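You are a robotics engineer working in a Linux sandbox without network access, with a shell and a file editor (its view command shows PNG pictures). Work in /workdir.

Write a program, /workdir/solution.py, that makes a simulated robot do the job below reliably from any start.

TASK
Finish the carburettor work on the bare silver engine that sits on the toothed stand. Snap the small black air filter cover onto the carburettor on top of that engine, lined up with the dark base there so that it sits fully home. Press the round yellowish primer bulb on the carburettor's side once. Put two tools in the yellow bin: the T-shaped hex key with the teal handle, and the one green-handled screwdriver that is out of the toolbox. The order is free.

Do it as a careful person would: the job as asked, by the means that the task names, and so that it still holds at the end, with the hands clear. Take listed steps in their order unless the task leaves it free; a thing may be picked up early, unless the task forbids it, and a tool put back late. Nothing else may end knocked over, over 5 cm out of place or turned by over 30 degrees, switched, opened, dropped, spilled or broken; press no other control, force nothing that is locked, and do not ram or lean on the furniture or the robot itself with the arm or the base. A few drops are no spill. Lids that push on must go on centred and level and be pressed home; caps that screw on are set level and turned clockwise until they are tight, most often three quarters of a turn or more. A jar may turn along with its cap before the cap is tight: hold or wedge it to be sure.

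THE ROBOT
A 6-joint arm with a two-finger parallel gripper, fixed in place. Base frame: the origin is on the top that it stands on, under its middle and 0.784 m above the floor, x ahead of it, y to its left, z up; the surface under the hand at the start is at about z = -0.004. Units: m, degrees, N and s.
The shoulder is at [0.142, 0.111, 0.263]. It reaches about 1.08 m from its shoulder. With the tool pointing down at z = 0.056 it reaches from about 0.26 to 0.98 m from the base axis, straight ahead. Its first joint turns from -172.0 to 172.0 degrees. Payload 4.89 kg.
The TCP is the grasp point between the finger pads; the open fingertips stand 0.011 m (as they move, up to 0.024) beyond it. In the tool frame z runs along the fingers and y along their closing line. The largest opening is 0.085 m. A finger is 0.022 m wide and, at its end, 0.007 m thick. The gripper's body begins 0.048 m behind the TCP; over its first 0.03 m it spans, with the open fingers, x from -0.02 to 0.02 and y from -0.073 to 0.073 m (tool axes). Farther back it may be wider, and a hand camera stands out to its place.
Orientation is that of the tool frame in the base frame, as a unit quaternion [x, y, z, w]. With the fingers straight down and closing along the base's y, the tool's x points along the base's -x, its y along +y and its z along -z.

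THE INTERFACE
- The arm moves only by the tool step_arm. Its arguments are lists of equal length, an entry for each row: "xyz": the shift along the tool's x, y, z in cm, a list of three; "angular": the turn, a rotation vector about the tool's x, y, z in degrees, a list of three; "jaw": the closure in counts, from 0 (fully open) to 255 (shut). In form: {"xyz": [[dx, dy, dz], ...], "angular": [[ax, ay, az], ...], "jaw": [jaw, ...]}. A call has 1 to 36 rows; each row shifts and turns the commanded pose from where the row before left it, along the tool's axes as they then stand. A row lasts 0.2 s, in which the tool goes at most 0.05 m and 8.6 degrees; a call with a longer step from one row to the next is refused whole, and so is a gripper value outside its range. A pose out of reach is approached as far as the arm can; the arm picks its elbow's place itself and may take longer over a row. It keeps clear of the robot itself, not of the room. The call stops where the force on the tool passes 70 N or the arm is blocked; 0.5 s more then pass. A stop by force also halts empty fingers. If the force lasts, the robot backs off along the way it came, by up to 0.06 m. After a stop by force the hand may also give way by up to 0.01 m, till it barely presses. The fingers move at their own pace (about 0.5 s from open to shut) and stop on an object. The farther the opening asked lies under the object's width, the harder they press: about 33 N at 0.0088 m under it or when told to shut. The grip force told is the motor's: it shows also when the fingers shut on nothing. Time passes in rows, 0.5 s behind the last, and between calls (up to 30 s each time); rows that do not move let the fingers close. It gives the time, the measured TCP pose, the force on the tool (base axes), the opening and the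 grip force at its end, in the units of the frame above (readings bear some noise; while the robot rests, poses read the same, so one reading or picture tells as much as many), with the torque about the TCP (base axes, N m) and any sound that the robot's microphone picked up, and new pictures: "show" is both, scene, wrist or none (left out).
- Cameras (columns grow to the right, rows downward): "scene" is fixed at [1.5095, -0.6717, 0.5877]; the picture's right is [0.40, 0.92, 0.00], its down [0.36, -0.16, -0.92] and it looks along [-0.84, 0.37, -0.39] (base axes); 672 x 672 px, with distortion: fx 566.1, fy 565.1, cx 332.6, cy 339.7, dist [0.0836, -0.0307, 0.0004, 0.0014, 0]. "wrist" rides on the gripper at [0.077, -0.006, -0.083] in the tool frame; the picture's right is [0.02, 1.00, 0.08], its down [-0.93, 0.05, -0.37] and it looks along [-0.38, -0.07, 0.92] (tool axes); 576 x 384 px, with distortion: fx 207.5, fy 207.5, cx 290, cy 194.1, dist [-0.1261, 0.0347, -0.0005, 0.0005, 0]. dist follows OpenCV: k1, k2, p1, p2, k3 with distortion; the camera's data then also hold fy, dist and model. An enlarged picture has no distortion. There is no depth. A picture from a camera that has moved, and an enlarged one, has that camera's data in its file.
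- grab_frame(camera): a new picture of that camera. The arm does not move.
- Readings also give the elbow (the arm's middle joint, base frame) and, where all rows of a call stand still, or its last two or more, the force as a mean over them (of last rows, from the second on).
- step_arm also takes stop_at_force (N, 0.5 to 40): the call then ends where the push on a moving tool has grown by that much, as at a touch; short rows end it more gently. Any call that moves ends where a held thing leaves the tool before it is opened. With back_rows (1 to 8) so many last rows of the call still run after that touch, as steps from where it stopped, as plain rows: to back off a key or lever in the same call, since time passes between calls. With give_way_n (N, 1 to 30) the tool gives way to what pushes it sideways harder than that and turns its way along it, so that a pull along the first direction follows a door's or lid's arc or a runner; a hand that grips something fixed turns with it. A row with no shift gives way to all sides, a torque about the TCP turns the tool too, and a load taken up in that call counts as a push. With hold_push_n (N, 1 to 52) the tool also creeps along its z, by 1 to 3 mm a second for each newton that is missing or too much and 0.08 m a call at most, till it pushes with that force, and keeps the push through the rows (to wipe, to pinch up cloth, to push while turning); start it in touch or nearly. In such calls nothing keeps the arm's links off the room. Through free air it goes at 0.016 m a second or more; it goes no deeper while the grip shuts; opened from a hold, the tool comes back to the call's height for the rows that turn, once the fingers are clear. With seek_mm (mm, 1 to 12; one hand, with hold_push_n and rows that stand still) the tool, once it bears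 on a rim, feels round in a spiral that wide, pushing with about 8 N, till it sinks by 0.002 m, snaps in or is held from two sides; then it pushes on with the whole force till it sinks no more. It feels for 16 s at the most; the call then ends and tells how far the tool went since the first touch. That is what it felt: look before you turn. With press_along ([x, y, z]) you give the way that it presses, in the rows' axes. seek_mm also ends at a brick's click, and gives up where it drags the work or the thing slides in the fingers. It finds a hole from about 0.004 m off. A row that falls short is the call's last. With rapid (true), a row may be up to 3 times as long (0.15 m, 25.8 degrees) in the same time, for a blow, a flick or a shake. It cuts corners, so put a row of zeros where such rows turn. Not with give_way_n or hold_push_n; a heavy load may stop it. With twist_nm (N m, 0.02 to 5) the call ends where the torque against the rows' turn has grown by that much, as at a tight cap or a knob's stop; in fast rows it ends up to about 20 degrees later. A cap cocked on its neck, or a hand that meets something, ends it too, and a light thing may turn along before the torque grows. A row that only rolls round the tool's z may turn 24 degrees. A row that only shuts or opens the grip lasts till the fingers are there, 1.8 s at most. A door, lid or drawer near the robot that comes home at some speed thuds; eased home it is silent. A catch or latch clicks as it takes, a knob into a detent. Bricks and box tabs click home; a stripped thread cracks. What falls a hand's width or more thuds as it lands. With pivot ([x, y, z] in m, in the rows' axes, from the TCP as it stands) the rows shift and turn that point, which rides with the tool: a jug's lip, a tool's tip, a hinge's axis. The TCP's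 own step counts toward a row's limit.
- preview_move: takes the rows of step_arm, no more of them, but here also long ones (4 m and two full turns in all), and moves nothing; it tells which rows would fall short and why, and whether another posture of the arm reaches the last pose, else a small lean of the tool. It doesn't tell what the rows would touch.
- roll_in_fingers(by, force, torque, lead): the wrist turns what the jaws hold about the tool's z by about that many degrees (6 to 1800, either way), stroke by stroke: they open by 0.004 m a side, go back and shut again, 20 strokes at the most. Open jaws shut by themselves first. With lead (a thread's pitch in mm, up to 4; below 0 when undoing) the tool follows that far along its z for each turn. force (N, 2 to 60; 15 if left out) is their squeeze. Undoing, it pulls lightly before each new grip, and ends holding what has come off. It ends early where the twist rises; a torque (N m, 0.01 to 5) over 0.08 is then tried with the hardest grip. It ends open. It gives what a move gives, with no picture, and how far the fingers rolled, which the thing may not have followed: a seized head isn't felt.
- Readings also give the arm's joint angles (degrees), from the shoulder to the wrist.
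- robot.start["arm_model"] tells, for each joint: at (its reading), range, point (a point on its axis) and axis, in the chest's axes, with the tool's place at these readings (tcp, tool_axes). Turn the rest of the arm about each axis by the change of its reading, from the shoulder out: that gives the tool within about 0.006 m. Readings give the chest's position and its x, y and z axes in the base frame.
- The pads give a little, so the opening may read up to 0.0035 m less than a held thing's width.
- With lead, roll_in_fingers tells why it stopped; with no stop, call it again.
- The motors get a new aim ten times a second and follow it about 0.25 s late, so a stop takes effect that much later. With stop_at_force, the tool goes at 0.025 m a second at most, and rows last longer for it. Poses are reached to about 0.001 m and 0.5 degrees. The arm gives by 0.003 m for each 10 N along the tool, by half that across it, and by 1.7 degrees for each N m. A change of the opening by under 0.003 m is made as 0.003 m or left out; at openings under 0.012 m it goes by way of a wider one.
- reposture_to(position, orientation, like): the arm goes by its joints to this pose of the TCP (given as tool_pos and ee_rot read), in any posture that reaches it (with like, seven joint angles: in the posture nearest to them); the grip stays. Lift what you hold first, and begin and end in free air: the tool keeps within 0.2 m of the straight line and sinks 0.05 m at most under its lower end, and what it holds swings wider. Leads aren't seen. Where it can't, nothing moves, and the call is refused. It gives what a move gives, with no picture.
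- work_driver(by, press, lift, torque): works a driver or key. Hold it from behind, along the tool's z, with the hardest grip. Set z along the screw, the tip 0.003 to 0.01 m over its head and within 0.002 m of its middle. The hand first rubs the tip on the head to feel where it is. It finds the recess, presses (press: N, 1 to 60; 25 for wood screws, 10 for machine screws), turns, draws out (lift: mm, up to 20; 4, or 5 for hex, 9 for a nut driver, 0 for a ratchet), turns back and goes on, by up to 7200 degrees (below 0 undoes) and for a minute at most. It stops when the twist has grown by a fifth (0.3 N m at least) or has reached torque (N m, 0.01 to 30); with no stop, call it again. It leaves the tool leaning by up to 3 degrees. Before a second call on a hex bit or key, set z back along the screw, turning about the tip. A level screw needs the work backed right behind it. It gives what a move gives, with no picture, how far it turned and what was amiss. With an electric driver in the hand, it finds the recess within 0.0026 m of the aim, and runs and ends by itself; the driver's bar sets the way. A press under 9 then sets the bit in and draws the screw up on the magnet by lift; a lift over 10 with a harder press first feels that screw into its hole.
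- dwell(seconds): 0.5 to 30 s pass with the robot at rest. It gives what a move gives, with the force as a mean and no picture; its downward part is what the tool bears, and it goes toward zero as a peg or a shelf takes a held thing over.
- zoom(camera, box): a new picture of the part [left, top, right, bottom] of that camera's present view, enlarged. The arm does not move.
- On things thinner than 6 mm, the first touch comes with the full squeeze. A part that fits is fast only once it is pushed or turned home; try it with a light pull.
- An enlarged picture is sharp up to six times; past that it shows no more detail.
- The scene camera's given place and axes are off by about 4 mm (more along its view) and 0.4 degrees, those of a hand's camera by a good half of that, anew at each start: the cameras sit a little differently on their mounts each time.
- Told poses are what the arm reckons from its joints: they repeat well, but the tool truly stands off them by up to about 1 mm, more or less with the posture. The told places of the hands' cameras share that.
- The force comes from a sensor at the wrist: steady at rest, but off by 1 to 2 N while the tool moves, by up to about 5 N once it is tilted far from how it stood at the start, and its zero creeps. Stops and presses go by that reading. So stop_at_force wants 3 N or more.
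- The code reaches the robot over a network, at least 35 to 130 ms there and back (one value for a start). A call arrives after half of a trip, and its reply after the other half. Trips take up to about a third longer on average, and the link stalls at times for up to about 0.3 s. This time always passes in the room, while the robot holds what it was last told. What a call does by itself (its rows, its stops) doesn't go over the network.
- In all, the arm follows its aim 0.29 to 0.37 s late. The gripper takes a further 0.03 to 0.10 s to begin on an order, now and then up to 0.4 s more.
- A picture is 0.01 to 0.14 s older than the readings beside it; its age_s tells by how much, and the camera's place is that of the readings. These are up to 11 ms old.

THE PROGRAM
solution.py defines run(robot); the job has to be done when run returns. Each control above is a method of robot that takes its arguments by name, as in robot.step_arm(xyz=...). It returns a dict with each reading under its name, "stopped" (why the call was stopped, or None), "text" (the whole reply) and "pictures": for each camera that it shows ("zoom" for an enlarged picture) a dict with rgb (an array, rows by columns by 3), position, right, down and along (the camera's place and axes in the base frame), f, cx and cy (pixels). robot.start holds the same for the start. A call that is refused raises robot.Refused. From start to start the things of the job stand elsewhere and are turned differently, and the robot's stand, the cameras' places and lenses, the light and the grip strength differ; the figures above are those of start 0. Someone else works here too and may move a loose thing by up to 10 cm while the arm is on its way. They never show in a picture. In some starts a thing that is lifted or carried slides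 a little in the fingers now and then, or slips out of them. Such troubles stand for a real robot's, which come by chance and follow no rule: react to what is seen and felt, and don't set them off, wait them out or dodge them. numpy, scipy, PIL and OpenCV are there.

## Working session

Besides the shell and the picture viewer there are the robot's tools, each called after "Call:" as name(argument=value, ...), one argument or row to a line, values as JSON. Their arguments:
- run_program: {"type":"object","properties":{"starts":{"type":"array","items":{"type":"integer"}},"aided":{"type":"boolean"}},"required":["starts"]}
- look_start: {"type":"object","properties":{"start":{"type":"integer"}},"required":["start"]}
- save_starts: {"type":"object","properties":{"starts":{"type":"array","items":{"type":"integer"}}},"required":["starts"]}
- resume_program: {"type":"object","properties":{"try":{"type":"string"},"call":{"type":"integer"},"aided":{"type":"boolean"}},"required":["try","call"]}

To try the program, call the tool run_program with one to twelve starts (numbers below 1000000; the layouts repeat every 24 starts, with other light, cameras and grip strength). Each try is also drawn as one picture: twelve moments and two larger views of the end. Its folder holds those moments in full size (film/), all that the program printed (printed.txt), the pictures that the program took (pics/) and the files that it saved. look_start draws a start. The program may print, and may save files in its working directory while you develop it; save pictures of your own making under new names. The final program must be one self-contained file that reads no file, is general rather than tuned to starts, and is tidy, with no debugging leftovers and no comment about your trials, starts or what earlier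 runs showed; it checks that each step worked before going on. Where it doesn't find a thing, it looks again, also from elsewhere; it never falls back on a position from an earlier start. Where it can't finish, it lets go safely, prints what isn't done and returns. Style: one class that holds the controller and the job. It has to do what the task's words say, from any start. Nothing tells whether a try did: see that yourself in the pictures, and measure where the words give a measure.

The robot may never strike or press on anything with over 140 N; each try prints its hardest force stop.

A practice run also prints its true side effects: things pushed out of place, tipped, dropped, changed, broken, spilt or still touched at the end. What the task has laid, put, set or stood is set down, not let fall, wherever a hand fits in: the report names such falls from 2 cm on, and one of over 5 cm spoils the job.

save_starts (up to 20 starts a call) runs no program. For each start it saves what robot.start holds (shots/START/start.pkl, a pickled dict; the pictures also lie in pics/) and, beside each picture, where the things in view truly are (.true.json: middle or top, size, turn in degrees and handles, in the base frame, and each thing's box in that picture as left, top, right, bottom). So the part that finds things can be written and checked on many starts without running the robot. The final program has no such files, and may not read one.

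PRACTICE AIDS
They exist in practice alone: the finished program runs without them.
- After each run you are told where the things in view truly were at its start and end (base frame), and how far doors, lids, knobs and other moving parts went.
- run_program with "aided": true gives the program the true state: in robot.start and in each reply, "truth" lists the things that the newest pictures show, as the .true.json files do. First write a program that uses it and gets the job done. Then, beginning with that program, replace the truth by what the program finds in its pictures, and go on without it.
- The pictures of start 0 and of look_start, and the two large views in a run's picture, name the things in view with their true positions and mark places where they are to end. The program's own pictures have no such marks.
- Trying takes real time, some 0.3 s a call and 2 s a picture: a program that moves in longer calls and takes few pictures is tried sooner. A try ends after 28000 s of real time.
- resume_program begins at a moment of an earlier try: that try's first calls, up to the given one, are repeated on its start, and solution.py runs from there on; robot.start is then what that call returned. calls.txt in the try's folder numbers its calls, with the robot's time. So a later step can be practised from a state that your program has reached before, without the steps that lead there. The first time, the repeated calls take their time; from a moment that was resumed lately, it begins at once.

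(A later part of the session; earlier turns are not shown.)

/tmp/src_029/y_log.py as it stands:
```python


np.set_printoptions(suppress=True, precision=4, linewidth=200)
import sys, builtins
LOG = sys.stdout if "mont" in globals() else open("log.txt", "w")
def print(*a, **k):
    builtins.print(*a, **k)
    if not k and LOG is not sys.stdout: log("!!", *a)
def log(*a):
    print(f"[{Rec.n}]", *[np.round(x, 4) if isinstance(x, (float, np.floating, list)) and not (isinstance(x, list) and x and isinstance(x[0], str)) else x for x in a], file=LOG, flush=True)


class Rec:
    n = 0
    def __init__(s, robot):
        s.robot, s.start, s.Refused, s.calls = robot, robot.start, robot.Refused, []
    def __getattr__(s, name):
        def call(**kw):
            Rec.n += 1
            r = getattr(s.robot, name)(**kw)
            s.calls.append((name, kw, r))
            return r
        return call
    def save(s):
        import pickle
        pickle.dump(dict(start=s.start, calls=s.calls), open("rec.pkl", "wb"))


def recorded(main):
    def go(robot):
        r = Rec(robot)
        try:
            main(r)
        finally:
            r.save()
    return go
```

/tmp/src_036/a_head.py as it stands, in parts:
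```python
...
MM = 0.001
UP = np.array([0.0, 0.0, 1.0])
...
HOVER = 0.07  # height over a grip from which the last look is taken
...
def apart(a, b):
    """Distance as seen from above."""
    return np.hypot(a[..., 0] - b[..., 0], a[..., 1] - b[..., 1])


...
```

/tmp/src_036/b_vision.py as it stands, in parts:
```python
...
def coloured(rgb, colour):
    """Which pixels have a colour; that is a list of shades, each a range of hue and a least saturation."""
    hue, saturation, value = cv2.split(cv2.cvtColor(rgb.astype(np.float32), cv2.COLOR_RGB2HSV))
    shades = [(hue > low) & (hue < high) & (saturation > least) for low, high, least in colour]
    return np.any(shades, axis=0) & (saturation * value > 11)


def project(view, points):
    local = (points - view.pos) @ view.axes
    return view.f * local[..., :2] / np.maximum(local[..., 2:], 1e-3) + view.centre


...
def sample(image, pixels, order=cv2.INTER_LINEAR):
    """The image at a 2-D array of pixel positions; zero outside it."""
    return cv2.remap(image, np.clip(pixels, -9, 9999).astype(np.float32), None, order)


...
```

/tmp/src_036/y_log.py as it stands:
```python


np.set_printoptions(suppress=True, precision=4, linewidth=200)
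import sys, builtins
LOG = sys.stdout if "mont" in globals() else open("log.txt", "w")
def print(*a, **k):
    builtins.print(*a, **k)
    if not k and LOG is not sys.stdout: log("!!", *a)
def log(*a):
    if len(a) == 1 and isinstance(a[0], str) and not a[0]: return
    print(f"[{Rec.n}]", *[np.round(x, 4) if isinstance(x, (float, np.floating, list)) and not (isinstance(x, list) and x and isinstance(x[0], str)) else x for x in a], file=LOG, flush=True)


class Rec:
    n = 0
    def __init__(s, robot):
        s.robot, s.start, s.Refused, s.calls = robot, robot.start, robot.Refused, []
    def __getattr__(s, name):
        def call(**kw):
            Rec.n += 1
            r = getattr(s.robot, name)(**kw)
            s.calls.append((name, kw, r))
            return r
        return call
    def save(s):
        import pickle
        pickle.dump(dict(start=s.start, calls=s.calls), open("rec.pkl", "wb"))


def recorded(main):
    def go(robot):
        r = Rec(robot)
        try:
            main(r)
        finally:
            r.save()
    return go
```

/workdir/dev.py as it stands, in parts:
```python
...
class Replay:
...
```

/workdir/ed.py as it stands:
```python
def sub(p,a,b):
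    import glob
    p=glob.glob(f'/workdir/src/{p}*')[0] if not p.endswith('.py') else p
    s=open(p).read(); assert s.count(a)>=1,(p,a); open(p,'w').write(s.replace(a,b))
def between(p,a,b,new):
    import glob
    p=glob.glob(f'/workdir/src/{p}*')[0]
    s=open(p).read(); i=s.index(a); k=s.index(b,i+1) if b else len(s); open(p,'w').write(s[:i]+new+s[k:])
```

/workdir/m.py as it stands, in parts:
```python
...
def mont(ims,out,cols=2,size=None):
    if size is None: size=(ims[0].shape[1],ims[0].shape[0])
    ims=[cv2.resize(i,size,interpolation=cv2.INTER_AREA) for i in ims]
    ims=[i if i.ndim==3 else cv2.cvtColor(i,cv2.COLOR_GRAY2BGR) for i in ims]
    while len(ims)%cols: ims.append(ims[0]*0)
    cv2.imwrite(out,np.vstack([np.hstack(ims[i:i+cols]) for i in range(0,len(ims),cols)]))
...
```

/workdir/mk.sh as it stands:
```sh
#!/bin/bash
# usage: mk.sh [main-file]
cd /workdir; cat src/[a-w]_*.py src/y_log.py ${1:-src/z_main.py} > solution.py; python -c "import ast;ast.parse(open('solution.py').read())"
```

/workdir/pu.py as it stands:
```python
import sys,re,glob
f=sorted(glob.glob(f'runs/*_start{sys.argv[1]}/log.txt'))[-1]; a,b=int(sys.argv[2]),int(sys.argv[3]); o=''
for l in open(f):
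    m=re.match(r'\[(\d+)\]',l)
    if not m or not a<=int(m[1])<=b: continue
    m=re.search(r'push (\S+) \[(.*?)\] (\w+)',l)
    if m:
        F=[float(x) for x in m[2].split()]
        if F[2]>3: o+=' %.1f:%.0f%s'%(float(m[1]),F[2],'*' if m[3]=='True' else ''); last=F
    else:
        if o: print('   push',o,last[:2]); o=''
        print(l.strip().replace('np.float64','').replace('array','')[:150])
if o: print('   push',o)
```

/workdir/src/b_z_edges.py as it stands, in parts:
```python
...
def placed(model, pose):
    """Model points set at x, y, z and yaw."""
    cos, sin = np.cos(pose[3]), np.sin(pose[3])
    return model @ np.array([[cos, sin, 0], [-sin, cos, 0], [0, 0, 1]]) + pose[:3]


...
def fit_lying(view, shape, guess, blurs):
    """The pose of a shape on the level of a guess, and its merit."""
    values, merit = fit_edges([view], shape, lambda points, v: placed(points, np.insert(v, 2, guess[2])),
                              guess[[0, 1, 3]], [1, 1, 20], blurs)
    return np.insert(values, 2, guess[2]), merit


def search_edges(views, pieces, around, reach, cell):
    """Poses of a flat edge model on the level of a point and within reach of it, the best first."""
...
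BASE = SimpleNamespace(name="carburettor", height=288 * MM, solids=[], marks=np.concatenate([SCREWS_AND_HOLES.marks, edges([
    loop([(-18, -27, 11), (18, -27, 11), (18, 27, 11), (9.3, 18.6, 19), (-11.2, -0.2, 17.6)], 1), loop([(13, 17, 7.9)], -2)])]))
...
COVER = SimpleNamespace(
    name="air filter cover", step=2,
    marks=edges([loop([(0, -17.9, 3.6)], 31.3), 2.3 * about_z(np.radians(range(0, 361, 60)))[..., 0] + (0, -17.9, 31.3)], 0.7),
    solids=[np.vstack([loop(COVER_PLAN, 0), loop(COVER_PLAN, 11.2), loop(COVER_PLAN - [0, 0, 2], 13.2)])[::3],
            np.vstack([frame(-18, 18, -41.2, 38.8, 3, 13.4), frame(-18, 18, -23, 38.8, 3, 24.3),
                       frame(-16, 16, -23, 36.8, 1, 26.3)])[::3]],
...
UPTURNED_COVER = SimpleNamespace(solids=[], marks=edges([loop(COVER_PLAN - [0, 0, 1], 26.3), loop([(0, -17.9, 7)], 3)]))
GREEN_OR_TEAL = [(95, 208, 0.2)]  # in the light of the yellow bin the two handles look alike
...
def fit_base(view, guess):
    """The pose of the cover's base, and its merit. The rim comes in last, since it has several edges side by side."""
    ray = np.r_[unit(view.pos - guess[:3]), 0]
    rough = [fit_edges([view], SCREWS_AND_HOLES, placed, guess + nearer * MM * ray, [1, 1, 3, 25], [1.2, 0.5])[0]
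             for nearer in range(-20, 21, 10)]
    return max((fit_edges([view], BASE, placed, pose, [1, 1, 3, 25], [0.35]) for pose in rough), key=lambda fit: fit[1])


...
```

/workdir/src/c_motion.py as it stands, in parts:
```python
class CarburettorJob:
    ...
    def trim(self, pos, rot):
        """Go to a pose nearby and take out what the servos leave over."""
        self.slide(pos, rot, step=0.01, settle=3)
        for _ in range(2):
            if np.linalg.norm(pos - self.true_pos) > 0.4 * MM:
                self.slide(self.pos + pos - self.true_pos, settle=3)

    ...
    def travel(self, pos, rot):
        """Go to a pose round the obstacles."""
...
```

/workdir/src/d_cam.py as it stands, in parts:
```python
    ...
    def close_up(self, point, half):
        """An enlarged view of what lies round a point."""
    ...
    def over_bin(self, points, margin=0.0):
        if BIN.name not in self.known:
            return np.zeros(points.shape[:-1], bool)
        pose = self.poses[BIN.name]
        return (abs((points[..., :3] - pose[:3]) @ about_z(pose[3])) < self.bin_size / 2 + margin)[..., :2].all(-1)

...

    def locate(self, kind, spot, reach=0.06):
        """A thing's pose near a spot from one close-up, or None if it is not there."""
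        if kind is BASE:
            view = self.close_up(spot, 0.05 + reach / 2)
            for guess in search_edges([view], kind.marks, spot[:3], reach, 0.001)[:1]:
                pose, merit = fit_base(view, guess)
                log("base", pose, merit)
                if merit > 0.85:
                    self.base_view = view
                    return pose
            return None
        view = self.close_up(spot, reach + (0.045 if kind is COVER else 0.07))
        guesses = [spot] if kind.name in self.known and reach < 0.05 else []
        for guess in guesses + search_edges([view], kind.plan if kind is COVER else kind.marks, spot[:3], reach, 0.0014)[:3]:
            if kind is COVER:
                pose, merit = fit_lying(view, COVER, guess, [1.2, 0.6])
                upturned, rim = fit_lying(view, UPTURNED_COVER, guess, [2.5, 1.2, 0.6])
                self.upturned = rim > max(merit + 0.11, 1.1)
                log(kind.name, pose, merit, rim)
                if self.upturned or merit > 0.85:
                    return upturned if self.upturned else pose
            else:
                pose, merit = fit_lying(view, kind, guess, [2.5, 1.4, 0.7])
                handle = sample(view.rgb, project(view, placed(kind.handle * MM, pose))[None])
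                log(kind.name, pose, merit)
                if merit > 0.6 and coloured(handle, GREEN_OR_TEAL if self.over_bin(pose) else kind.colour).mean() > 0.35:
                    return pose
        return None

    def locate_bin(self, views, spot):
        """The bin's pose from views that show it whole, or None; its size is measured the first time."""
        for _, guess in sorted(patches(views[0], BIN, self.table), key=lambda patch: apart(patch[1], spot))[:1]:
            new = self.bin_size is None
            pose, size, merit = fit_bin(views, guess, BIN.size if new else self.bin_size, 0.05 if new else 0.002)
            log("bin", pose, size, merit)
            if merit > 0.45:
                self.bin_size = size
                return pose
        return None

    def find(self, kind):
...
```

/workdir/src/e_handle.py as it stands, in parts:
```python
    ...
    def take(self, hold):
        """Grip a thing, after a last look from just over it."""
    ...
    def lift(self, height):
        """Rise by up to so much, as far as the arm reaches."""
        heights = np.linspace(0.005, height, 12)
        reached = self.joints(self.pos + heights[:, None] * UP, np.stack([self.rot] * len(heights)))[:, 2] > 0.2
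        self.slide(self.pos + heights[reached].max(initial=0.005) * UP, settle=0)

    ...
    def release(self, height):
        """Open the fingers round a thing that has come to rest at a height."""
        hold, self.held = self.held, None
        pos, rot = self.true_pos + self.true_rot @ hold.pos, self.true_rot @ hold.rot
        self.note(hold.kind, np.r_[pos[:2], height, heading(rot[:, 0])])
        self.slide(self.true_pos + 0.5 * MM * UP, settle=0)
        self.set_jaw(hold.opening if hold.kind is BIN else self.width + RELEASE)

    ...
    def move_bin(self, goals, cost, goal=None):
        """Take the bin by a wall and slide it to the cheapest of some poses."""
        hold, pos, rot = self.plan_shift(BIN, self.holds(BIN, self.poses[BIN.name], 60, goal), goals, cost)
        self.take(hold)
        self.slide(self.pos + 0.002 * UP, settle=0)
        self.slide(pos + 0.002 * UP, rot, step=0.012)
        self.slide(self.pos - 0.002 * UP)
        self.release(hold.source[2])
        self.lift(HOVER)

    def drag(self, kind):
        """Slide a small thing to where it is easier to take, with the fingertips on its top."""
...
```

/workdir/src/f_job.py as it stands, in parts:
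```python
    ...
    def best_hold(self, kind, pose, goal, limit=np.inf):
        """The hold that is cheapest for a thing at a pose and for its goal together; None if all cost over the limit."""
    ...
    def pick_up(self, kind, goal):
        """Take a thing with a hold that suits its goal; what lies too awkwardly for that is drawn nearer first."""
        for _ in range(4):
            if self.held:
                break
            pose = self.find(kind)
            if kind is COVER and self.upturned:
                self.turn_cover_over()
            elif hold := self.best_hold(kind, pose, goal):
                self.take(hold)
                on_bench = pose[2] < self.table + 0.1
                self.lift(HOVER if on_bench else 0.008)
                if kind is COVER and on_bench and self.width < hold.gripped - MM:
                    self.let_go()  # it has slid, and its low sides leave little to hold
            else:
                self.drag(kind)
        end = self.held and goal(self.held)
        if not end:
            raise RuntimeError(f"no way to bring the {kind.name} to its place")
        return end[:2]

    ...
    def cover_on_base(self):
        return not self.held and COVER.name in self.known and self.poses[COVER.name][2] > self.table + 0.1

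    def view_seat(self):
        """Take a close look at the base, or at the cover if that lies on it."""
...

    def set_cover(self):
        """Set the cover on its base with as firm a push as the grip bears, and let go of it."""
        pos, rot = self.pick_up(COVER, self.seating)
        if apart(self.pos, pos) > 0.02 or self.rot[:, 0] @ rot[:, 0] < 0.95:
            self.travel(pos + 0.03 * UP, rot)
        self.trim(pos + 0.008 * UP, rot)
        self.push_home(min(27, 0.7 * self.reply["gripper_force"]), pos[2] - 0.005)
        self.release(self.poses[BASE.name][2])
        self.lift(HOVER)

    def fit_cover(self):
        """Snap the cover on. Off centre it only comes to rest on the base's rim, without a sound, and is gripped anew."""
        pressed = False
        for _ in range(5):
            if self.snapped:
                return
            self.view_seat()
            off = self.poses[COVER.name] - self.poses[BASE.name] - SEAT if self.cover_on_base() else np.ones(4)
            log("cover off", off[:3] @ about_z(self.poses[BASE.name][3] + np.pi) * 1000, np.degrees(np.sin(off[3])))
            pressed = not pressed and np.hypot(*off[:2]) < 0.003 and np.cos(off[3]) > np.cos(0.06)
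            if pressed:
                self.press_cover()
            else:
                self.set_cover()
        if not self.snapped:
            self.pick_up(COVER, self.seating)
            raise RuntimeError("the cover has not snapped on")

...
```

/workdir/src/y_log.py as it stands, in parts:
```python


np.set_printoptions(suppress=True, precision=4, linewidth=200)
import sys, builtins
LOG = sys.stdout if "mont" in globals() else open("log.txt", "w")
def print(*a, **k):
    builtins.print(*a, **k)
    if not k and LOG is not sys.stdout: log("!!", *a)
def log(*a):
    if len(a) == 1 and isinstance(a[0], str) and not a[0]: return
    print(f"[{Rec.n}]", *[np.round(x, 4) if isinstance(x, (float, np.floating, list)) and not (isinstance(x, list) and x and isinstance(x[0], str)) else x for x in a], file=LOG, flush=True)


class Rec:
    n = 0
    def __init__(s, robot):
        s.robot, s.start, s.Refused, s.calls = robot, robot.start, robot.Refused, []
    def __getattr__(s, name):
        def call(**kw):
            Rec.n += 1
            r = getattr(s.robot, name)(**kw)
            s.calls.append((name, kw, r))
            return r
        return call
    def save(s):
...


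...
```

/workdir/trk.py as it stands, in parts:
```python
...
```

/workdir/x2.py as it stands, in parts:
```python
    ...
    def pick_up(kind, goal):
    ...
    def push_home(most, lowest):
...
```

```bash
cd /workdir && for s in 44 12; do echo == $s; python pu.py $s 0 2000 | sed -n '/plan air/,$p' | head -22| cut -c1-130; python trk.py $s 40 400 cov | cut -c1-150; done; cat dev.py m.py
```

```text
== 44
[54] plan air filter cover 0.1257 ((0.12566370614359174), ([-0.    ,  0.0068,  0.0204]), ([ 0.    ,  0.1045, -0.9945]))
[56] air filter cover [ 0.8237 -0.0306  0.      5.5557] 1.21 0.9353
[64] gripped air filter cover 0.0616 [-0.19 -0.17  0.42] 32.4 [-0.0004  0.0003 -0.0003]
[65] forced [ 0.0013 -0.0097  0.    ]
   push  -2.4:4 -2.6:8 -2.7:11 -2.9:17 -2.7:21 -2.9:26 [-3.06, 0.78]
[85] air filter cover [ 0.8503 -0.2291  0.29    8.1268] 0.3862 0.4595
[85] air filter cover [ 0.8437 -0.2403  0.29    1.8778] 0.7506 0.6884
[90] air filter cover [ 0.8444 -0.2425  0.288   1.8793] 0.6576 0.3018
[90] air filter cover [ 0.8074 -0.2064  0.288   4.9895] 0.3786 0.3244
[90] air filter cover [ 0.8369 -0.2003  0.288   1.7314] 0.3384 0.3466
[96] air filter cover [ 0.882  -0.1826  0.      4.1183] 0.3995 0.5842
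[96] air filter cover [ 0.8371 -0.2169  0.      0.9868] 0.2932 0.3758
[96] air filter cover [ 0.8741 -0.2758  0.      0.9257] 0.4994 0.4542
[110] air filter cover [ 0.8367 -0.1066  0.      5.2967] 0.3422 0.37
[110] air filter cover [ 0.8597 -0.1689  0.      0.4582] 0.6561 0.6226
[110] air filter cover [ 0.8946 -0.1227  0.      0.5818] 0.1711 0.2163
[115] air filter cover [ 0.5738 -0.4297  0.      2.1084] 0.3859 0.2994
[115] air filter cover [ 0.5355 -0.4723  0.      2.097 ] 0.4054 0.3659
[115] air filter cover [ 0.503  -0.4414  0.      2.1185] 0.1964 0.211
[120] air filter cover [0.8181 0.0763 0.     2.2042] 0.5745 0.6217
[120] air filter cover [0.7945 0.1226 0.     2.1115] 0.4055 0.4812
[120] air filter cover [0.836  0.1441 0.     0.0225] 0.1072 0.2742
49 cov [0.825, -0.029, 0.013] -42.0 0 [0.0, 0.027]
85 cov [0.844, -0.24, 0.3] 108.0 7 [0.281, 0.32]
== 12
[51] plan air filter cover 0.7344 ((0.7344237611253568), ([-0.    ,  0.003 ,  0.0215]), ([ 0.    , -0.2079, -0.9781]))
[53] air filter cover [ 0.8411 -0.0232 -0.0079  5.458 ] 0.9905 0.878
[61] gripped air filter cover 0.06 [-0.96 -0.59  3.65] 34.5 [-0.0005 -0.0001  0.0005]
[62] forced [0.0052 0.0052 0.    ]
   push  -0.9:6 -1.0:10 -1.0:15 -1.0:18 -1.1:23 -1.2:27 [-2.99, 2.01]
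[82] air filter cover [ 0.85   -0.2271  0.282   7.9889] 0.4881 0.9545
[82] air filter cover [ 0.8495 -0.2207  0.282   1.7641] 1.2751 0.9543
[82] cover off [ 5.9904 -6.6407  0.    ] -0.9803
[87] air filter cover [ 0.8494 -0.2209  0.282   1.8223] 0.7586 0.6819
[87] air filter cover [ 0.7861 -0.2252  0.282   3.3826] 0.3384 0.3763
[87] air filter cover [ 0.8218 -0.1485  0.282   1.5806] 0.3496 0.3005
[101] air filter cover [ 0.8079  0.1098 -0.0079  3.6483] 0.5447 0.5839
[101] air filter cover [ 0.8487  0.0552 -0.0079  2.2012] 0.4739 0.5538
[101] air filter cover [ 0.854   0.1569 -0.0079  6.2116] 0.3461 0.3746
[106] air filter cover [ 0.7364 -0.5039 -0.0079  3.9884] 0.3338 0.3399
[106] air filter cover [ 0.8007 -0.5655 -0.0079  0.8199] 0.2703 0.3524
[106] air filter cover [ 0.6983 -0.4555 -0.0079  0.5164] 0.2333 0.2268
[111] air filter cover [ 0.7509 -0.4081 -0.0079  1.0903] 0.4482 0.4562
[111] air filter cover [ 0.737  -0.5028 -0.0079  3.9666] 0.1984 0.3113
[111] air filter cover [ 0.6967 -0.5145 -0.0079  3.732 ] 0.2892 0.2645
[125] air filter cover [ 0.8496 -0.2201  0.282   1.7813] 0.7923 0.747
[125] air filter cover [ 0.8448 -0.1801  0.282   1.6365] 0.3658 0.3141
46 cov [0.84, -0.024, 0.005] -48.0 0 [-0.008, 0.019]
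82 cov [0.85, -0.22, 0.293] 101.0 1 [0.28, 0.307]
import pickle,glob,os,numpy as np,cv2,time
from m import mont
np.set_printoptions(suppress=True,precision=4,linewidth=200)
exec(''.join(open(f).read() for f in sorted(glob.glob('/workdir/src/[a-wy]_*.py'))))
def job(D):
    j=CarburettorJob(SimpleNamespace(start=D['start'])); return j
def data(s,run='*'):
    return pickle.load(open(sorted(glob.glob(f'/workdir/runs/{run}_start{s}/data.pkl'))[-1],'rb'))
def hmap(P,res=0.005,stat=np.maximum):
    H=np.full((int(1.5/res),int(1.8/res)),-1.0); i=((P[:,0]+0.2)/res).astype(int); k=((P[:,1]+1.2)/res).astype(int)
    ok=(i>=0)&(k>=0)&(i<H.shape[0])&(k<H.shape[1]); np.maximum.at(H,(i[ok],k[ok]),P[ok,2])
    im=cv2.applyColorMap(np.clip((H+0.03)/0.35*255,0,255).astype(np.uint8),cv2.COLORMAP_TURBO); im[H<-0.1]=0
    return im
class End(BaseException): pass
class Replay:
    Refused=KeyError
    def __init__(s,start,run='*',stop=10**9):
        f=sorted(glob.glob(f'/workdir/runs/{run}_start{start}/rec.pkl'))[-1]
        d=pickle.load(open(f,'rb')); s.start,s.calls,s.i,s.stop=d['start'],d['calls'],0,stop; Rec.n=0
    def __getattr__(s,name):
        def call(**kw):
            if s.i>=min(len(s.calls),s.stop): raise End()
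            n,k,r=s.calls[s.i]; s.i+=1; Rec.n=s.i
            if n!=name or (n=='step_arm' and (len(k['xyz'])!=len(kw['xyz']) or abs(np.array(k['xyz'])-kw['xyz']).max()>0.05)): print('DIVERGED at',s.i,n,name); raise End()
            return r
        return call
def old(start,run='*'):
    """namespace of the program as it ran"""
    f=sorted(glob.glob(f'/workdir/runs/{run}_start{start}/rec.pkl'))[-1].replace('rec.pkl','solution.py')
    ns={'mont':1}; exec(open(f).read(),ns); ns['Rec']=Rec; return ns
def state_at(R,j,n):
    """set the job's readings as they were at call n; returns that reply"""
    for c in R.calls[:n]:
        if 'tool_pos' in c[2]: last=c[2]
    j.read(last); j.pos,j.rot=j.true_pos,j.true_rot
    return R.calls[n-1][2]
def tr(r,name):
    for t in r.get('truth') or []:
        if t['name']==name: return t
def recal(R,j,ns,table):
    corners = block((-0.03, 0.03), (-0.03, 0.03), [0]); shots=[]; j.mount=np.zeros(6)
    for n in ns:
        r=state_at(R,j,n); c=tr(r,'carburettor'); v=j.hand_view(r['pictures']['zoom'])
        pose=fit_base(v,search_edges([v],BASE.marks,np.r_[c['centre'][:2],c['centre'][2]+0.018],0.02,0.001)[0])[0]
        shots.append((v,project(v,placed(corners,pose))))
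    def misses(v):
        off = [(project(remounted(view, v[4:]), placed(corners, v[:4])) - pixels) * np.linalg.norm(view.pos - pose[:3]) / view.f for view, pixels in shots]
        return np.r_[np.ravel(off) / 0.0003, v[4:] / [0.002, 0.002, 0.003, 0.004, 0.004, 0.004]]
    o = least_squares(misses, np.r_[pose, j.mount], loss="soft_l1", f_scale=2, x_scale=MM); print(o.status,o.nfev,o.cost); o = least_squares(misses, np.r_[pose, j.mount], x_scale=MM); best=o.x; print(o.status,o.nfev,o.cost,o.fun.round(1))
    j.mount=best[4:]; d=best[2]-BASE.height-table; j.mount[:3]+=d*j.eye_axes[2]; j.table=table
    print('mount',j.mount*1000,abs(misses(best)[:-6]).max(),d)
def upto(s,n,run='*'):
    """the job as it stood after call n, carried over to the present code"""
    ns=old(s,run); ns['log']=lambda *a:None; ns['print']=lambda *a:None
    R=Replay(s,run,stop=n); o=ns['CarburettorJob'](R)
    try: o.run()
    except End: pass
    j=CarburettorJob(R); j.__dict__.update(o.__dict__)
    if j.held: j.held.kind={k.name:k for k in (KEY,DRIVER,COVER,BIN)}[j.held.kind.name]
    return j
def keep(s,n,run='*'):
    """upto, cached"""
    f=f'/tmp/j{s}_{n}_{run}.pkl'
    if not os.path.exists(f):
        j=upto(s,n,run); pickle.dump({k:v for k,v in j.__dict__.items() if k!='robot'},open(f,'wb'))
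    j=CarburettorJob(Replay(s,run)); j.__dict__.update(pickle.load(open(f,'rb')))
    if j.held: j.held.kind={k.name:k for k in (KEY,DRIVER,COVER,BIN)}[j.held.kind.name]
    return j
def upto2(s,n,run='*'):
    """like upto, for any main"""
    ns=old(s,run); ns['log']=lambda *a:None; ns['print']=lambda *a:None
    R=Replay(s,run,stop=n); made=[]; C=ns['CarburettorJob']; init=C.__init__
    def grab(self,robot): made.append(self); init(self,robot)
    C.__init__=grab
    main=ns['run'].__closure__[0].cell_contents
    try: main(R)
    except End: pass
    j=CarburettorJob(R); j.__dict__.update(made[0].__dict__)
    if j.held: j.held.kind={k.name:k for k in (KEY,DRIVER,COVER,BIN)}[j.held.kind.name]
    return j
upto=upto2
import sys,cv2,numpy as np,pickle
def load(f):
    if f.endswith('.pkl'):
        d=pickle.load(open(f,'rb')); d=d.get('pictures',d)
        p=d if 'rgb' in d else list(d.values())[-1]
        return p['rgb'][...,::-1].copy()
    return cv2.imread(f)
def mont(ims,out,cols=2,size=None):
    if size is None: size=(ims[0].shape[1],ims[0].shape[0])
    ims=[cv2.resize(i,size,interpolation=cv2.INTER_AREA) for i in ims]
    ims=[i if i.ndim==3 else cv2.cvtColor(i,cv2.COLOR_GRAY2BGR) for i in ims]
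    while len(ims)%cols: ims.append(ims[0]*0)
    cv2.imwrite(out,np.vstack([np.hstack(ims[i:i+cols]) for i in range(0,len(ims),cols)]))
if __name__=='__main__':
    cols=int(sys.argv[1]); g=float(sys.argv[2]); ims=[]
    for f in sys.argv[3:]:
        i=load(f); i=(255*(i/255.)**g).astype(np.uint8); cv2.putText(i,f[-28:],(5,15),0,0.5,(0,255,255),1); ims.append(i)
    mont(ims,'/workdir/v/a.png',cols,None if cols<=3 else (1728//cols,1152//cols))
```

```bash
cd /workdir && cat > /tmp/v1.py <<'EOF'
from dev import *
ims=[]
for s,ns in ((44,(85,90)),(12,(82,87,125)),(54,(140,))):
    R=Replay(s)
    for n in ns:
        im=R.calls[n-1][2]['pictures']['zoom']['rgb'][...,::-1]
        im=(255*(im/255.)**0.6).astype(np.uint8).copy(); cv2.putText(im,f'{s}:{n}',(5,25),0,0.8,(0,255,255),2); ims.append(im)
mont(ims,'v/a.png',3,(500,500))
EOF
PYTHONPATH=. python /tmp/v1.py
```

```text
Traceback (most recent call last):
  File "/tmp/v1.py", line 1, in <module>
    from dev import *
  File "/workdir/dev.py", line 1, in <module>
    import pickle,glob,os,numpy as np,cv2,time
ModuleNotFoundError: No module named 'cv2'
```

View /workdir/v/a.png

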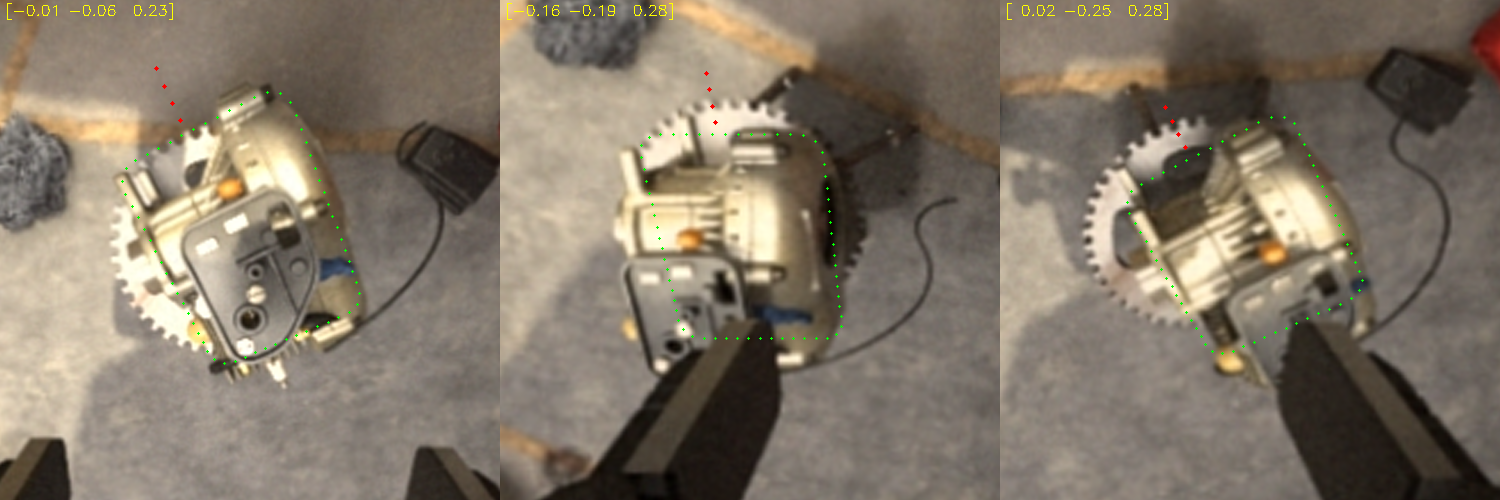

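```bash
cd /workdir && python - < /tmp/v1.py
```

```text
(no output)
```

View /workdir/v/a.png

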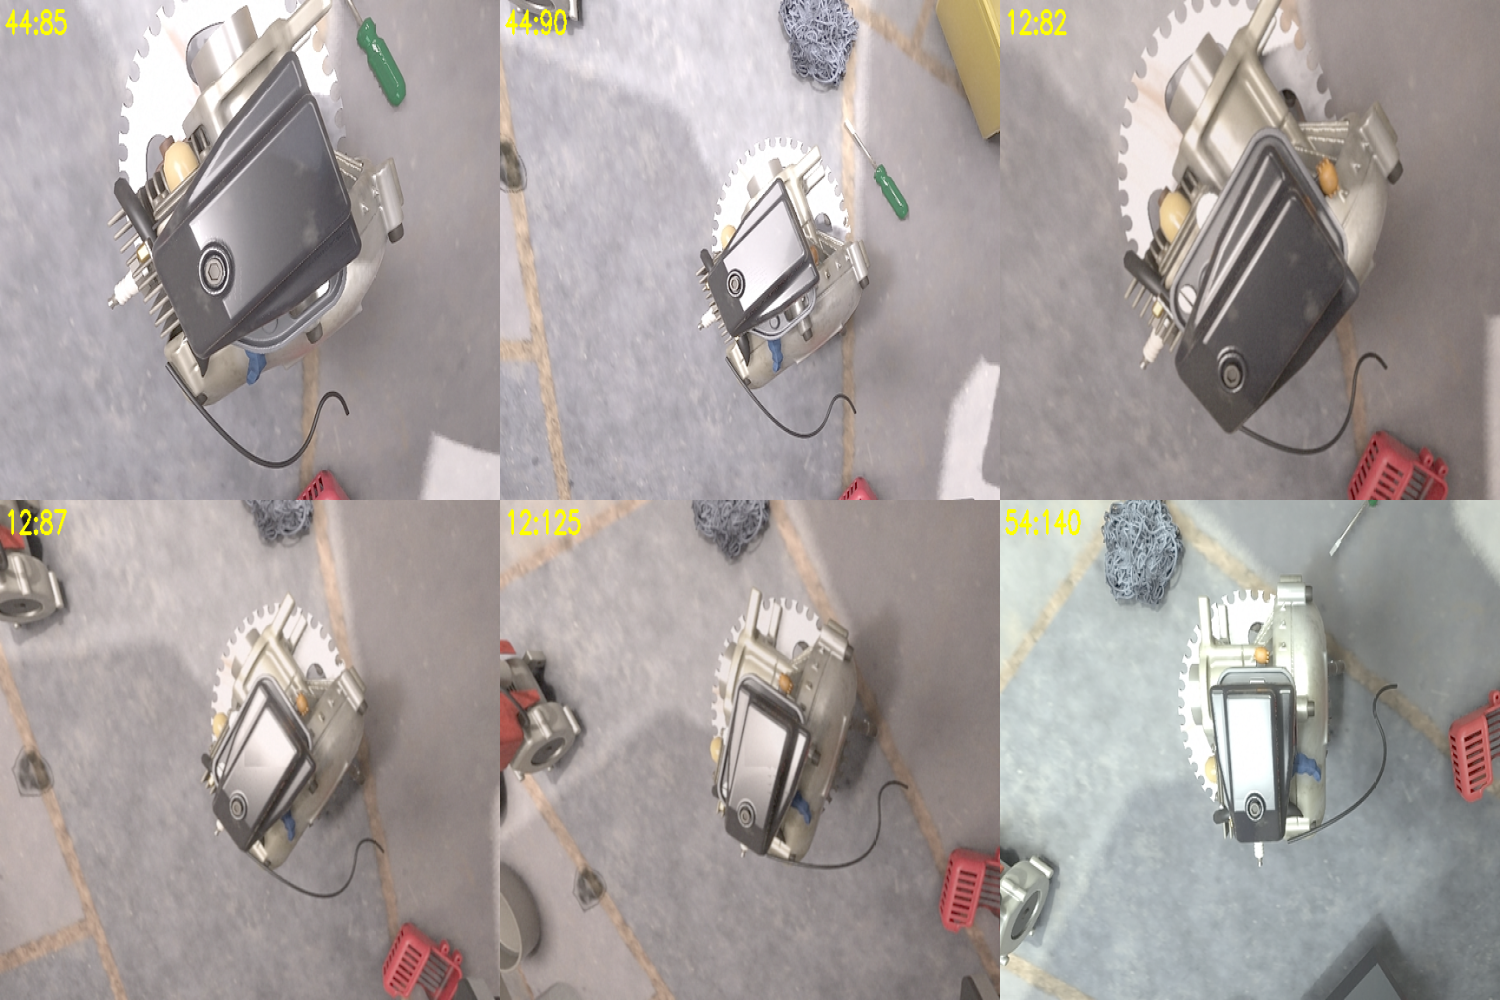

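```bash
cd /workdir && cat > /tmp/e3.py <<'EOF'
from ed import *
sub('f_', '''                on_bench = pose[2] < self.table + 0.1
                self.lift(HOVER if on_bench else 0.008)
                if kind is COVER and on_bench and self.width < hold.gripped - MM:
''', '''                self.lift(HOVER)
                if kind is COVER and self.width < hold.gripped - MM:
''')
between('f_', '    def set_cover', '    def fit_cover', '''    def lift_cover(self):
        """If the cover lies on its base, take it just clear of that."""
        if self.cover_on_base():
            hold = self.best_hold(COVER, self.poses[COVER.name], self.seating)
            if not hold:
                raise RuntimeError("no way to grip the cover on its base")
            self.take(hold)
            self.lift(0.008)

    def set_cover(self):
        """Set the cover on its base with as firm a push as the grip bears, and let go of it."""
        self.lift_cover()
        pos, rot = self.pick_up(COVER, self.seating)
        if apart(self.pos, pos) > 0.025 or self.rot[:, 0] @ rot[:, 0] < 0.95:
            self.travel(pos + 0.03 * UP, rot)
        self.trim(pos + 0.008 * UP, rot)
        self.push_home(min(27, 0.7 * self.reply["gripper_force"]), pos[2] - 0.005)
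        self.release(self.poses[BASE.name][2])
        self.lift(HOVER)

''')
sub('f_', '''            self.pick_up(COVER, self.seating)
            raise''', '''            self.view_seat()
            self.lift_cover()  # so that the next try gets a new look at the base
            raise''')
between('d_', '    def locate(self', '    def locate_bin', '''    def locate(self, kind, spot, reach=0.06):
        """A thing's pose near a spot from one close-up, or None if it is not there."""
        if kind is BASE:
            return self.locate_base(spot, reach)
        view = self.close_up(spot, reach + (0.045 if kind is COVER else 0.07))
        guesses = [spot] if kind.name in self.known and reach < 0.05 else []
        guesses += search_edges([view], kind.plan if kind is COVER else kind.marks, spot[:3], reach, 0.0014)[:3]
        if kind is COVER and spot[2] > self.table + 0.1:  # on the engine it may lie askew, and other edges crowd in
            fits = [fit_lying(view, COVER, guess, [1.2, 0.6]) for guess in guesses]
            pose, merit = max(fits, key=lambda fit: fit[1], default=(None, 0))
            log(kind.name, pose, [fit[1] for fit in fits])
            self.upturned = False
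            return pose if merit > 0.6 else None
        for guess in guesses:
            if kind is COVER:
                pose, merit = fit_lying(view, COVER, guess, [1.2, 0.6])
                upturned, rim = fit_lying(view, UPTURNED_COVER, guess, [2.5, 1.2, 0.6])
                self.upturned = rim > max(merit + 0.11, 1.1)
                log(kind.name, pose, merit, rim)
                if self.upturned or merit > 0.85:
                    return upturned if self.upturned else pose
            else:
                pose, merit = fit_lying(view, kind, guess, [2.5, 1.4, 0.7])
                handle = sample(view.rgb, project(view, placed(kind.handle * MM, pose))[None])
                colour = GREEN_OR_TEAL if self.over_bin(pose) else kind.colour
                log(kind.name, pose, merit)
                if merit > 0.6 and coloured(handle, colour).mean() > 0.35:
                    return pose
        return None

    def locate_base(self, spot, reach):
        view = self.close_up(spot, 0.05 + reach / 2)
        for guess in search_edges([view], BASE.marks, spot[:3], reach, 0.001)[:1]:
            pose, merit = fit_base(view, guess)
            log("base", pose, merit)
            if merit > 0.85:
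                self.base_view = view
                return pose
        return None

''')
EOF
python - < /tmp/e3.py; ./mk.sh x2.py; grep -h "air filter cover \[" runs/0[23][0-9]_*/log.txt | awk '{print $(NF-1), $NF}' | python -c "
import sys,numpy as np
a=np.array([[float(x) for x in l.split()] for l in sys.stdin if ']' not in l]); a=a[(a.max(1)>0.85)]
print(len(a)); d=a[:,1]-a[:,0]; print(a[np.argsort(-d)[:30]].round(2).tolist())"
```

```text
523
[[0.65, 1.73], [0.54, 1.59], [0.59, 1.58], [0.05, 1.0], [0.1, 1.0], [0.1, 1.0], [0.13, 1.0], [0.13, 1.0], [0.14, 1.0], [0.15, 1.0], [0.15, 1.0], [0.16, 1.0], [0.16, 1.0], [0.16, 1.0], [0.16, 1.0], [0.17, 1.0], [0.17, 1.0], [0.17, 1.0], [0.18, 1.0], [0.18, 1.0], [0.18, 1.0], [0.19, 1.0], [0.19, 1.0], [0.19, 1.0], [0.2, 1.0], [0.2, 1.0], [0.21, 1.0], [0.21, 1.0], [0.22, 1.0], [0.22, 1.0]]
```

Call:
run_program(
  starts=[44,12,13,58],
  aided=true,
)

```text
start 44: the program ran to its end; ended at 199 s after 120 calls; force stops 0; side effects: none; picture: runs/038_start44/film.png
truly, at the start (base frame, m): carburettor middle [0.851, -0.231, 0.269], turned -75.0 degrees; primer bulb middle [0.874, -0.267, 0.266], slid to -0.0 (shut 0.0, open 0.006); four millimetre tee hex key middle [0.717, -0.617, 0.009], turned -44.0 degrees; parts bin middle [0.467, -0.394, 0.061], turned -68.0 degrees; short green screwdriver middle [0.71, -0.3, 0.008], turned -58.0 degrees; choke lever middle [0.814, -0.238, 0.278], turned to 0.0 degrees (shut 0.0, open 40.0); left carburettor screw middle [0.851, -0.231, 0.266], turned -75.0 degrees; right carburettor screw middle [0.879, -0.241, 0.266], turned -75.0 degrees; starter cup middle [0.827, -0.238, 0.202], turned to 0.0 degrees (shut 0.0, open 360.0); intake block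 middle [0.865, -0.236, 0.241], turned -75.0 degrees; stop switch wire middle [0.851, -0.131, 0.212]; throttle lever middle [0.891, -0.239, 0.266], turned to -0.0 degrees (shut 0.0, open 60.0); bare engine middle [0.842, -0.231, 0.205], turned -75.0 degrees; spark plug middle [0.935, -0.224, 0.19], turned -75.0 degrees; sprocket engine stand middle [0.854, -0.24, 0.07], turned -40.0 degrees
truly, at the end (base frame, m): carburettor middle [0.852, -0.231, 0.269], turned -75.0 degrees; primer bulb middle [0.875, -0.267, 0.266], slid to -0.0 (shut 0.0, open 0.006); four millimetre tee hex key middle [0.717, -0.617, 0.009], turned -44.0 degrees; parts bin middle [0.467, -0.394, 0.061], turned -68.0 degrees; short green screwdriver middle [0.71, -0.3, 0.008], turned -58.0 degrees; air filter cover middle [0.846, -0.228, 0.303], turned 107.0 degrees; choke lever middle [0.815, -0.238, 0.278], turned to 0.0 degrees (shut 0.0, open 40.0); right carburettor screw middle [0.879, -0.241, 0.266], turned -75.0 degrees; throttle lever middle [0.892, -0.239, 0.266], turned to -0.0 degrees (shut 0.0, open 60.0); intake block middle [0.865, -0.236, 0.241], turned -75.0 degrees; starter cup middle [0.827, -0.238, 0.202], turned to -0.0 degrees (shut 0.0, open 360.0); bare engine middle [0.842, -0.231, 0.205], turned -75.0 degrees; stop switch wire middle [0.851, -0.131, 0.212]; spark plug middle [0.935, -0.224, 0.19], turned -75.0 degrees; sprocket engine stand middle [0.854, -0.24, 0.07], turned -40.0 degrees
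truly, parts that move: primer bulb slides from 0 (shut) to 6 (open) mm: -0 at the start, -0 to -0 on the way, -0 at the end; choke lever turns from 0 (shut) to 40 (open) degrees: 0 at the start, 0 to 0 on the way, 0 at the end; starter cup turns from 0 (shut) to 360 (open) degrees: 0 at the start, 0 to 0 on the way, -0 at the end; throttle lever turns from 0 (shut) to 60 (open) degrees: -0 at the start, -0 to -0 on the way, -0 at the end
True

start 12: the program ran to its end; ended at 207 s after 123 calls; force stops 0; side effects: none; picture: runs/038_start12/film.png
truly, at the start (base frame, m): carburettor middle [0.849, -0.231, 0.261], turned -78.0 degrees; primer bulb middle [0.87, -0.268, 0.258], slid to -0.0 (shut 0.0, open 0.006); four millimetre tee hex key middle [0.757, -0.697, 0.0], turned 76.0 degrees; parts bin middle [0.306, -0.284, 0.052], turned 124.0 degrees; short green screwdriver middle [0.696, -0.485, 0.0], turned 132.0 degrees; choke lever middle [0.812, -0.236, 0.27], turned to 0.0 degrees (shut 0.0, open 40.0); starter cup middle [0.825, -0.237, 0.194], turned to 0.0 degrees (shut 0.0, open 360.0); stop switch wire middle [0.855, -0.131, 0.204]
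truly, at the end (base frame, m): carburettor middle [0.849, -0.231, 0.261], turned -82.0 degrees; primer bulb middle [0.867, -0.269, 0.258], slid to -0.0 (shut 0.0, open 0.006); four millimetre tee hex key middle [0.757, -0.697, 0.0], turned 76.0 degrees; parts bin middle [0.306, -0.284, 0.052], turned 124.0 degrees; short green screwdriver middle [0.696, -0.485, 0.0], turned 132.0 degrees; air filter cover middle [0.844, -0.227, 0.295], turned 103.0 degrees; choke lever middle [0.812, -0.233, 0.27], turned to 0.0 degrees (shut 0.0, open 40.0); right carburettor screw middle [0.876, -0.243, 0.258], turned -80.0 degrees; throttle lever middle [0.888, -0.243, 0.258], turned to -0.0 degrees (shut 0.0, open 60.0); intake block middle [0.863, -0.237, 0.233], turned -80.0 degrees; starter cup middle [0.825, -0.237, 0.194], turned to 0.0 degrees (shut 0.0, open 360.0); bare engine middle [0.84, -0.231, 0.197], turned -78.0 degrees; stop switch wire middle [0.855, -0.131, 0.204]; spark plug middle [0.933, -0.229, 0.182], turned -78.0 degrees; sprocket engine stand middle [0.852, -0.241, 0.062], turned -43.0 degrees
truly, parts that move: primer bulb slides from 0 (shut) to 6 (open) mm: -0 at the start, -0 to -0 on the way, -0 at the end; choke lever turns from 0 (shut) to 40 (open) degrees: 0 at the start, 0 to 0 on the way, 0 at the end; starter cup turns from 0 (shut) to 360 (open) degrees: 0 at the start, 0 to 0 on the way, 0 at the end; throttle lever turns from 0 (shut) to 60 (open) degrees: -0 at the start, -0 to -0 on the way, -0 at the end
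True

start 13: the program ran to its end; ended at 188 s after 116 calls; force stops 0; side effects: none; picture: runs/038_start13/film.png
truly, at the start (base frame, m): carburettor middle [0.863, 0.365, 0.264], turned -37.0 degrees; primer bulb middle [0.903, 0.35, 0.261], slid to -0.0 (shut 0.0, open 0.006); four millimetre tee hex key middle [1.064, -0.073, 0.003], turned 80.0 degrees; parts bin middle [0.515, -0.047, 0.06], turned -99.0 degrees; short green screwdriver middle [0.737, -0.056, 0.003], turned 37.0 degrees
truly, at the end (base frame, m): carburettor middle [0.863, 0.365, 0.264], turned -37.0 degrees; primer bulb middle [0.903, 0.351, 0.261], slid to -0.0 (shut 0.0, open 0.006); four millimetre tee hex key middle [1.064, -0.073, 0.003], turned 80.0 degrees; parts bin middle [0.515, -0.047, 0.06], turned -99.0 degrees; short green screwdriver middle [0.737, -0.056, 0.003], turned 37.0 degrees; air filter cover middle [0.857, 0.364, 0.298], turned 145.0 degrees; choke lever middle [0.838, 0.337, 0.273], turned to 0.0 degrees (shut 0.0, open 40.0); right carburettor screw middle [0.891, 0.374, 0.261], turned -37.0 degrees; throttle lever middle [0.9, 0.383, 0.261], turned to -0.0 degrees (shut 0.0, open 60.0); intake block middle [0.878, 0.37, 0.236], turned -37.0 degrees; starter cup middle [0.848, 0.345, 0.197], turned to -0.0 degrees (shut 0.0, open 360.0); bare engine middle [0.856, 0.359, 0.2], turned -37.0 degrees; stop switch wire middle [0.803, 0.445, 0.207]; spark plug middle [0.925, 0.421, 0.185], turned -37.0 degrees; sprocket engine stand middle [0.871, 0.36, 0.065], turned -2.0 degrees
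truly, parts that move: primer bulb slides from 0 (shut) to 6 (open) mm: -0 at the start, -0 to -0 on the way, -0 at the end; choke lever turns from 0 (shut) to 40 (open) degrees: 0 at the start, 0 to 0 on the way, 0 at the end; throttle lever turns from 0 (shut) to 60 (open) degrees: -0 at the start, -0 to -0 on the way, -0 at the end; starter cup turns from 0 (shut) to 360 (open) degrees: 0 at the start, 0 to 0 on the way, -0 at the end
True

start 58: the program ran to its end; ended at 265 s after 165 calls; force stops 0; side effects: none; picture: runs/038_start58/film.png
truly, at the start (base frame, m): carburettor middle [0.419, -0.61, 0.268], turned -122.0 degrees; primer bulb middle [0.408, -0.651, 0.264], slid to -0.0 (shut 0.0, open 0.006); four millimetre tee hex key middle [0.174, -1.061, 0.007], turned -55.0 degrees; parts bin middle [0.068, -0.503, 0.057], turned -7.0 degrees; short green screwdriver middle [0.183, -0.482, 0.007], turned -99.0 degrees; spark plug boot middle [0.731, -0.215, 0.159], turned -145.0 degrees; stop switch wire middle [0.493, -0.542, 0.21]; engine cover middle [0.693, -0.255, 0.101], turned -145.0 degrees; choke lever middle [0.389, -0.588, 0.277], turned to 0.0 degrees (shut 0.0, open 40.0); tin lid middle [0.53, -0.086, 0.093], turned -72.0 degrees; glue tube middle [0.553, -0.128, 0.072], turned 107.0 degrees; left carburettor screw middle [0.419, -0.61, 0.265], turned -122.0 degrees; wire brush middle [0.563, -0.088, 0.08], turned 87.0 degrees; spark plug socket middle [0.581, -0.092, 0.079], turned 86.0 degrees; ignition lead middle [0.771, -0.236, 0.141]; sealant tube middle [0.549, -0.067, 0.071], turned -86.0 degrees
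truly, at the end (base frame, m): carburettor middle [0.419, -0.611, 0.268], turned -122.0 degrees; primer bulb middle [0.409, -0.652, 0.264], slid to -0.0 (shut 0.0, open 0.006); four millimetre tee hex key middle [0.174, -1.061, 0.007], turned -55.0 degrees; parts bin middle [0.068, -0.503, 0.057], turned -7.0 degrees; short green screwdriver middle [0.183, -0.482, 0.007], turned -99.0 degrees; air filter cover middle [0.418, -0.605, 0.302], turned 57.0 degrees; choke lever middle [0.389, -0.589, 0.277], turned to 0.0 degrees (shut 0.0, open 40.0); throttle lever middle [0.441, -0.646, 0.264], turned to -0.0 degrees (shut 0.0, open 60.0); intake block middle [0.425, -0.625, 0.239], turned -122.0 degrees; starter cup middle [0.398, -0.598, 0.2], turned to -0.0 degrees (shut 0.0, open 360.0); bare engine middle [0.412, -0.604, 0.204], turned -122.0 degrees; stop switch wire middle [0.493, -0.542, 0.21]; spark plug middle [0.481, -0.667, 0.188], turned -122.0 degrees; sprocket engine stand middle [0.414, -0.619, 0.068], turned -87.0 degrees
truly, parts that move: primer bulb slides from 0 (shut) to 6 (open) mm: -0 at the start, -0 to -0 on the way, -0 at the end; choke lever turns from 0 (shut) to 40 (open) degrees: 0 at the start, 0 to 0 on the way, 0 at the end; starter cup turns from 0 (shut) to 360 (open) degrees: 0 at the start, 0 to 0 on the way, -0 at the end; throttle lever turns from 0 (shut) to 60 (open) degrees: -0 at the start, -0 to -0 on the way, -0 at the end
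Trying again: the air filter cover slipped out of the fingers.
Trying again: no way to slide the air filter cover.
True
```

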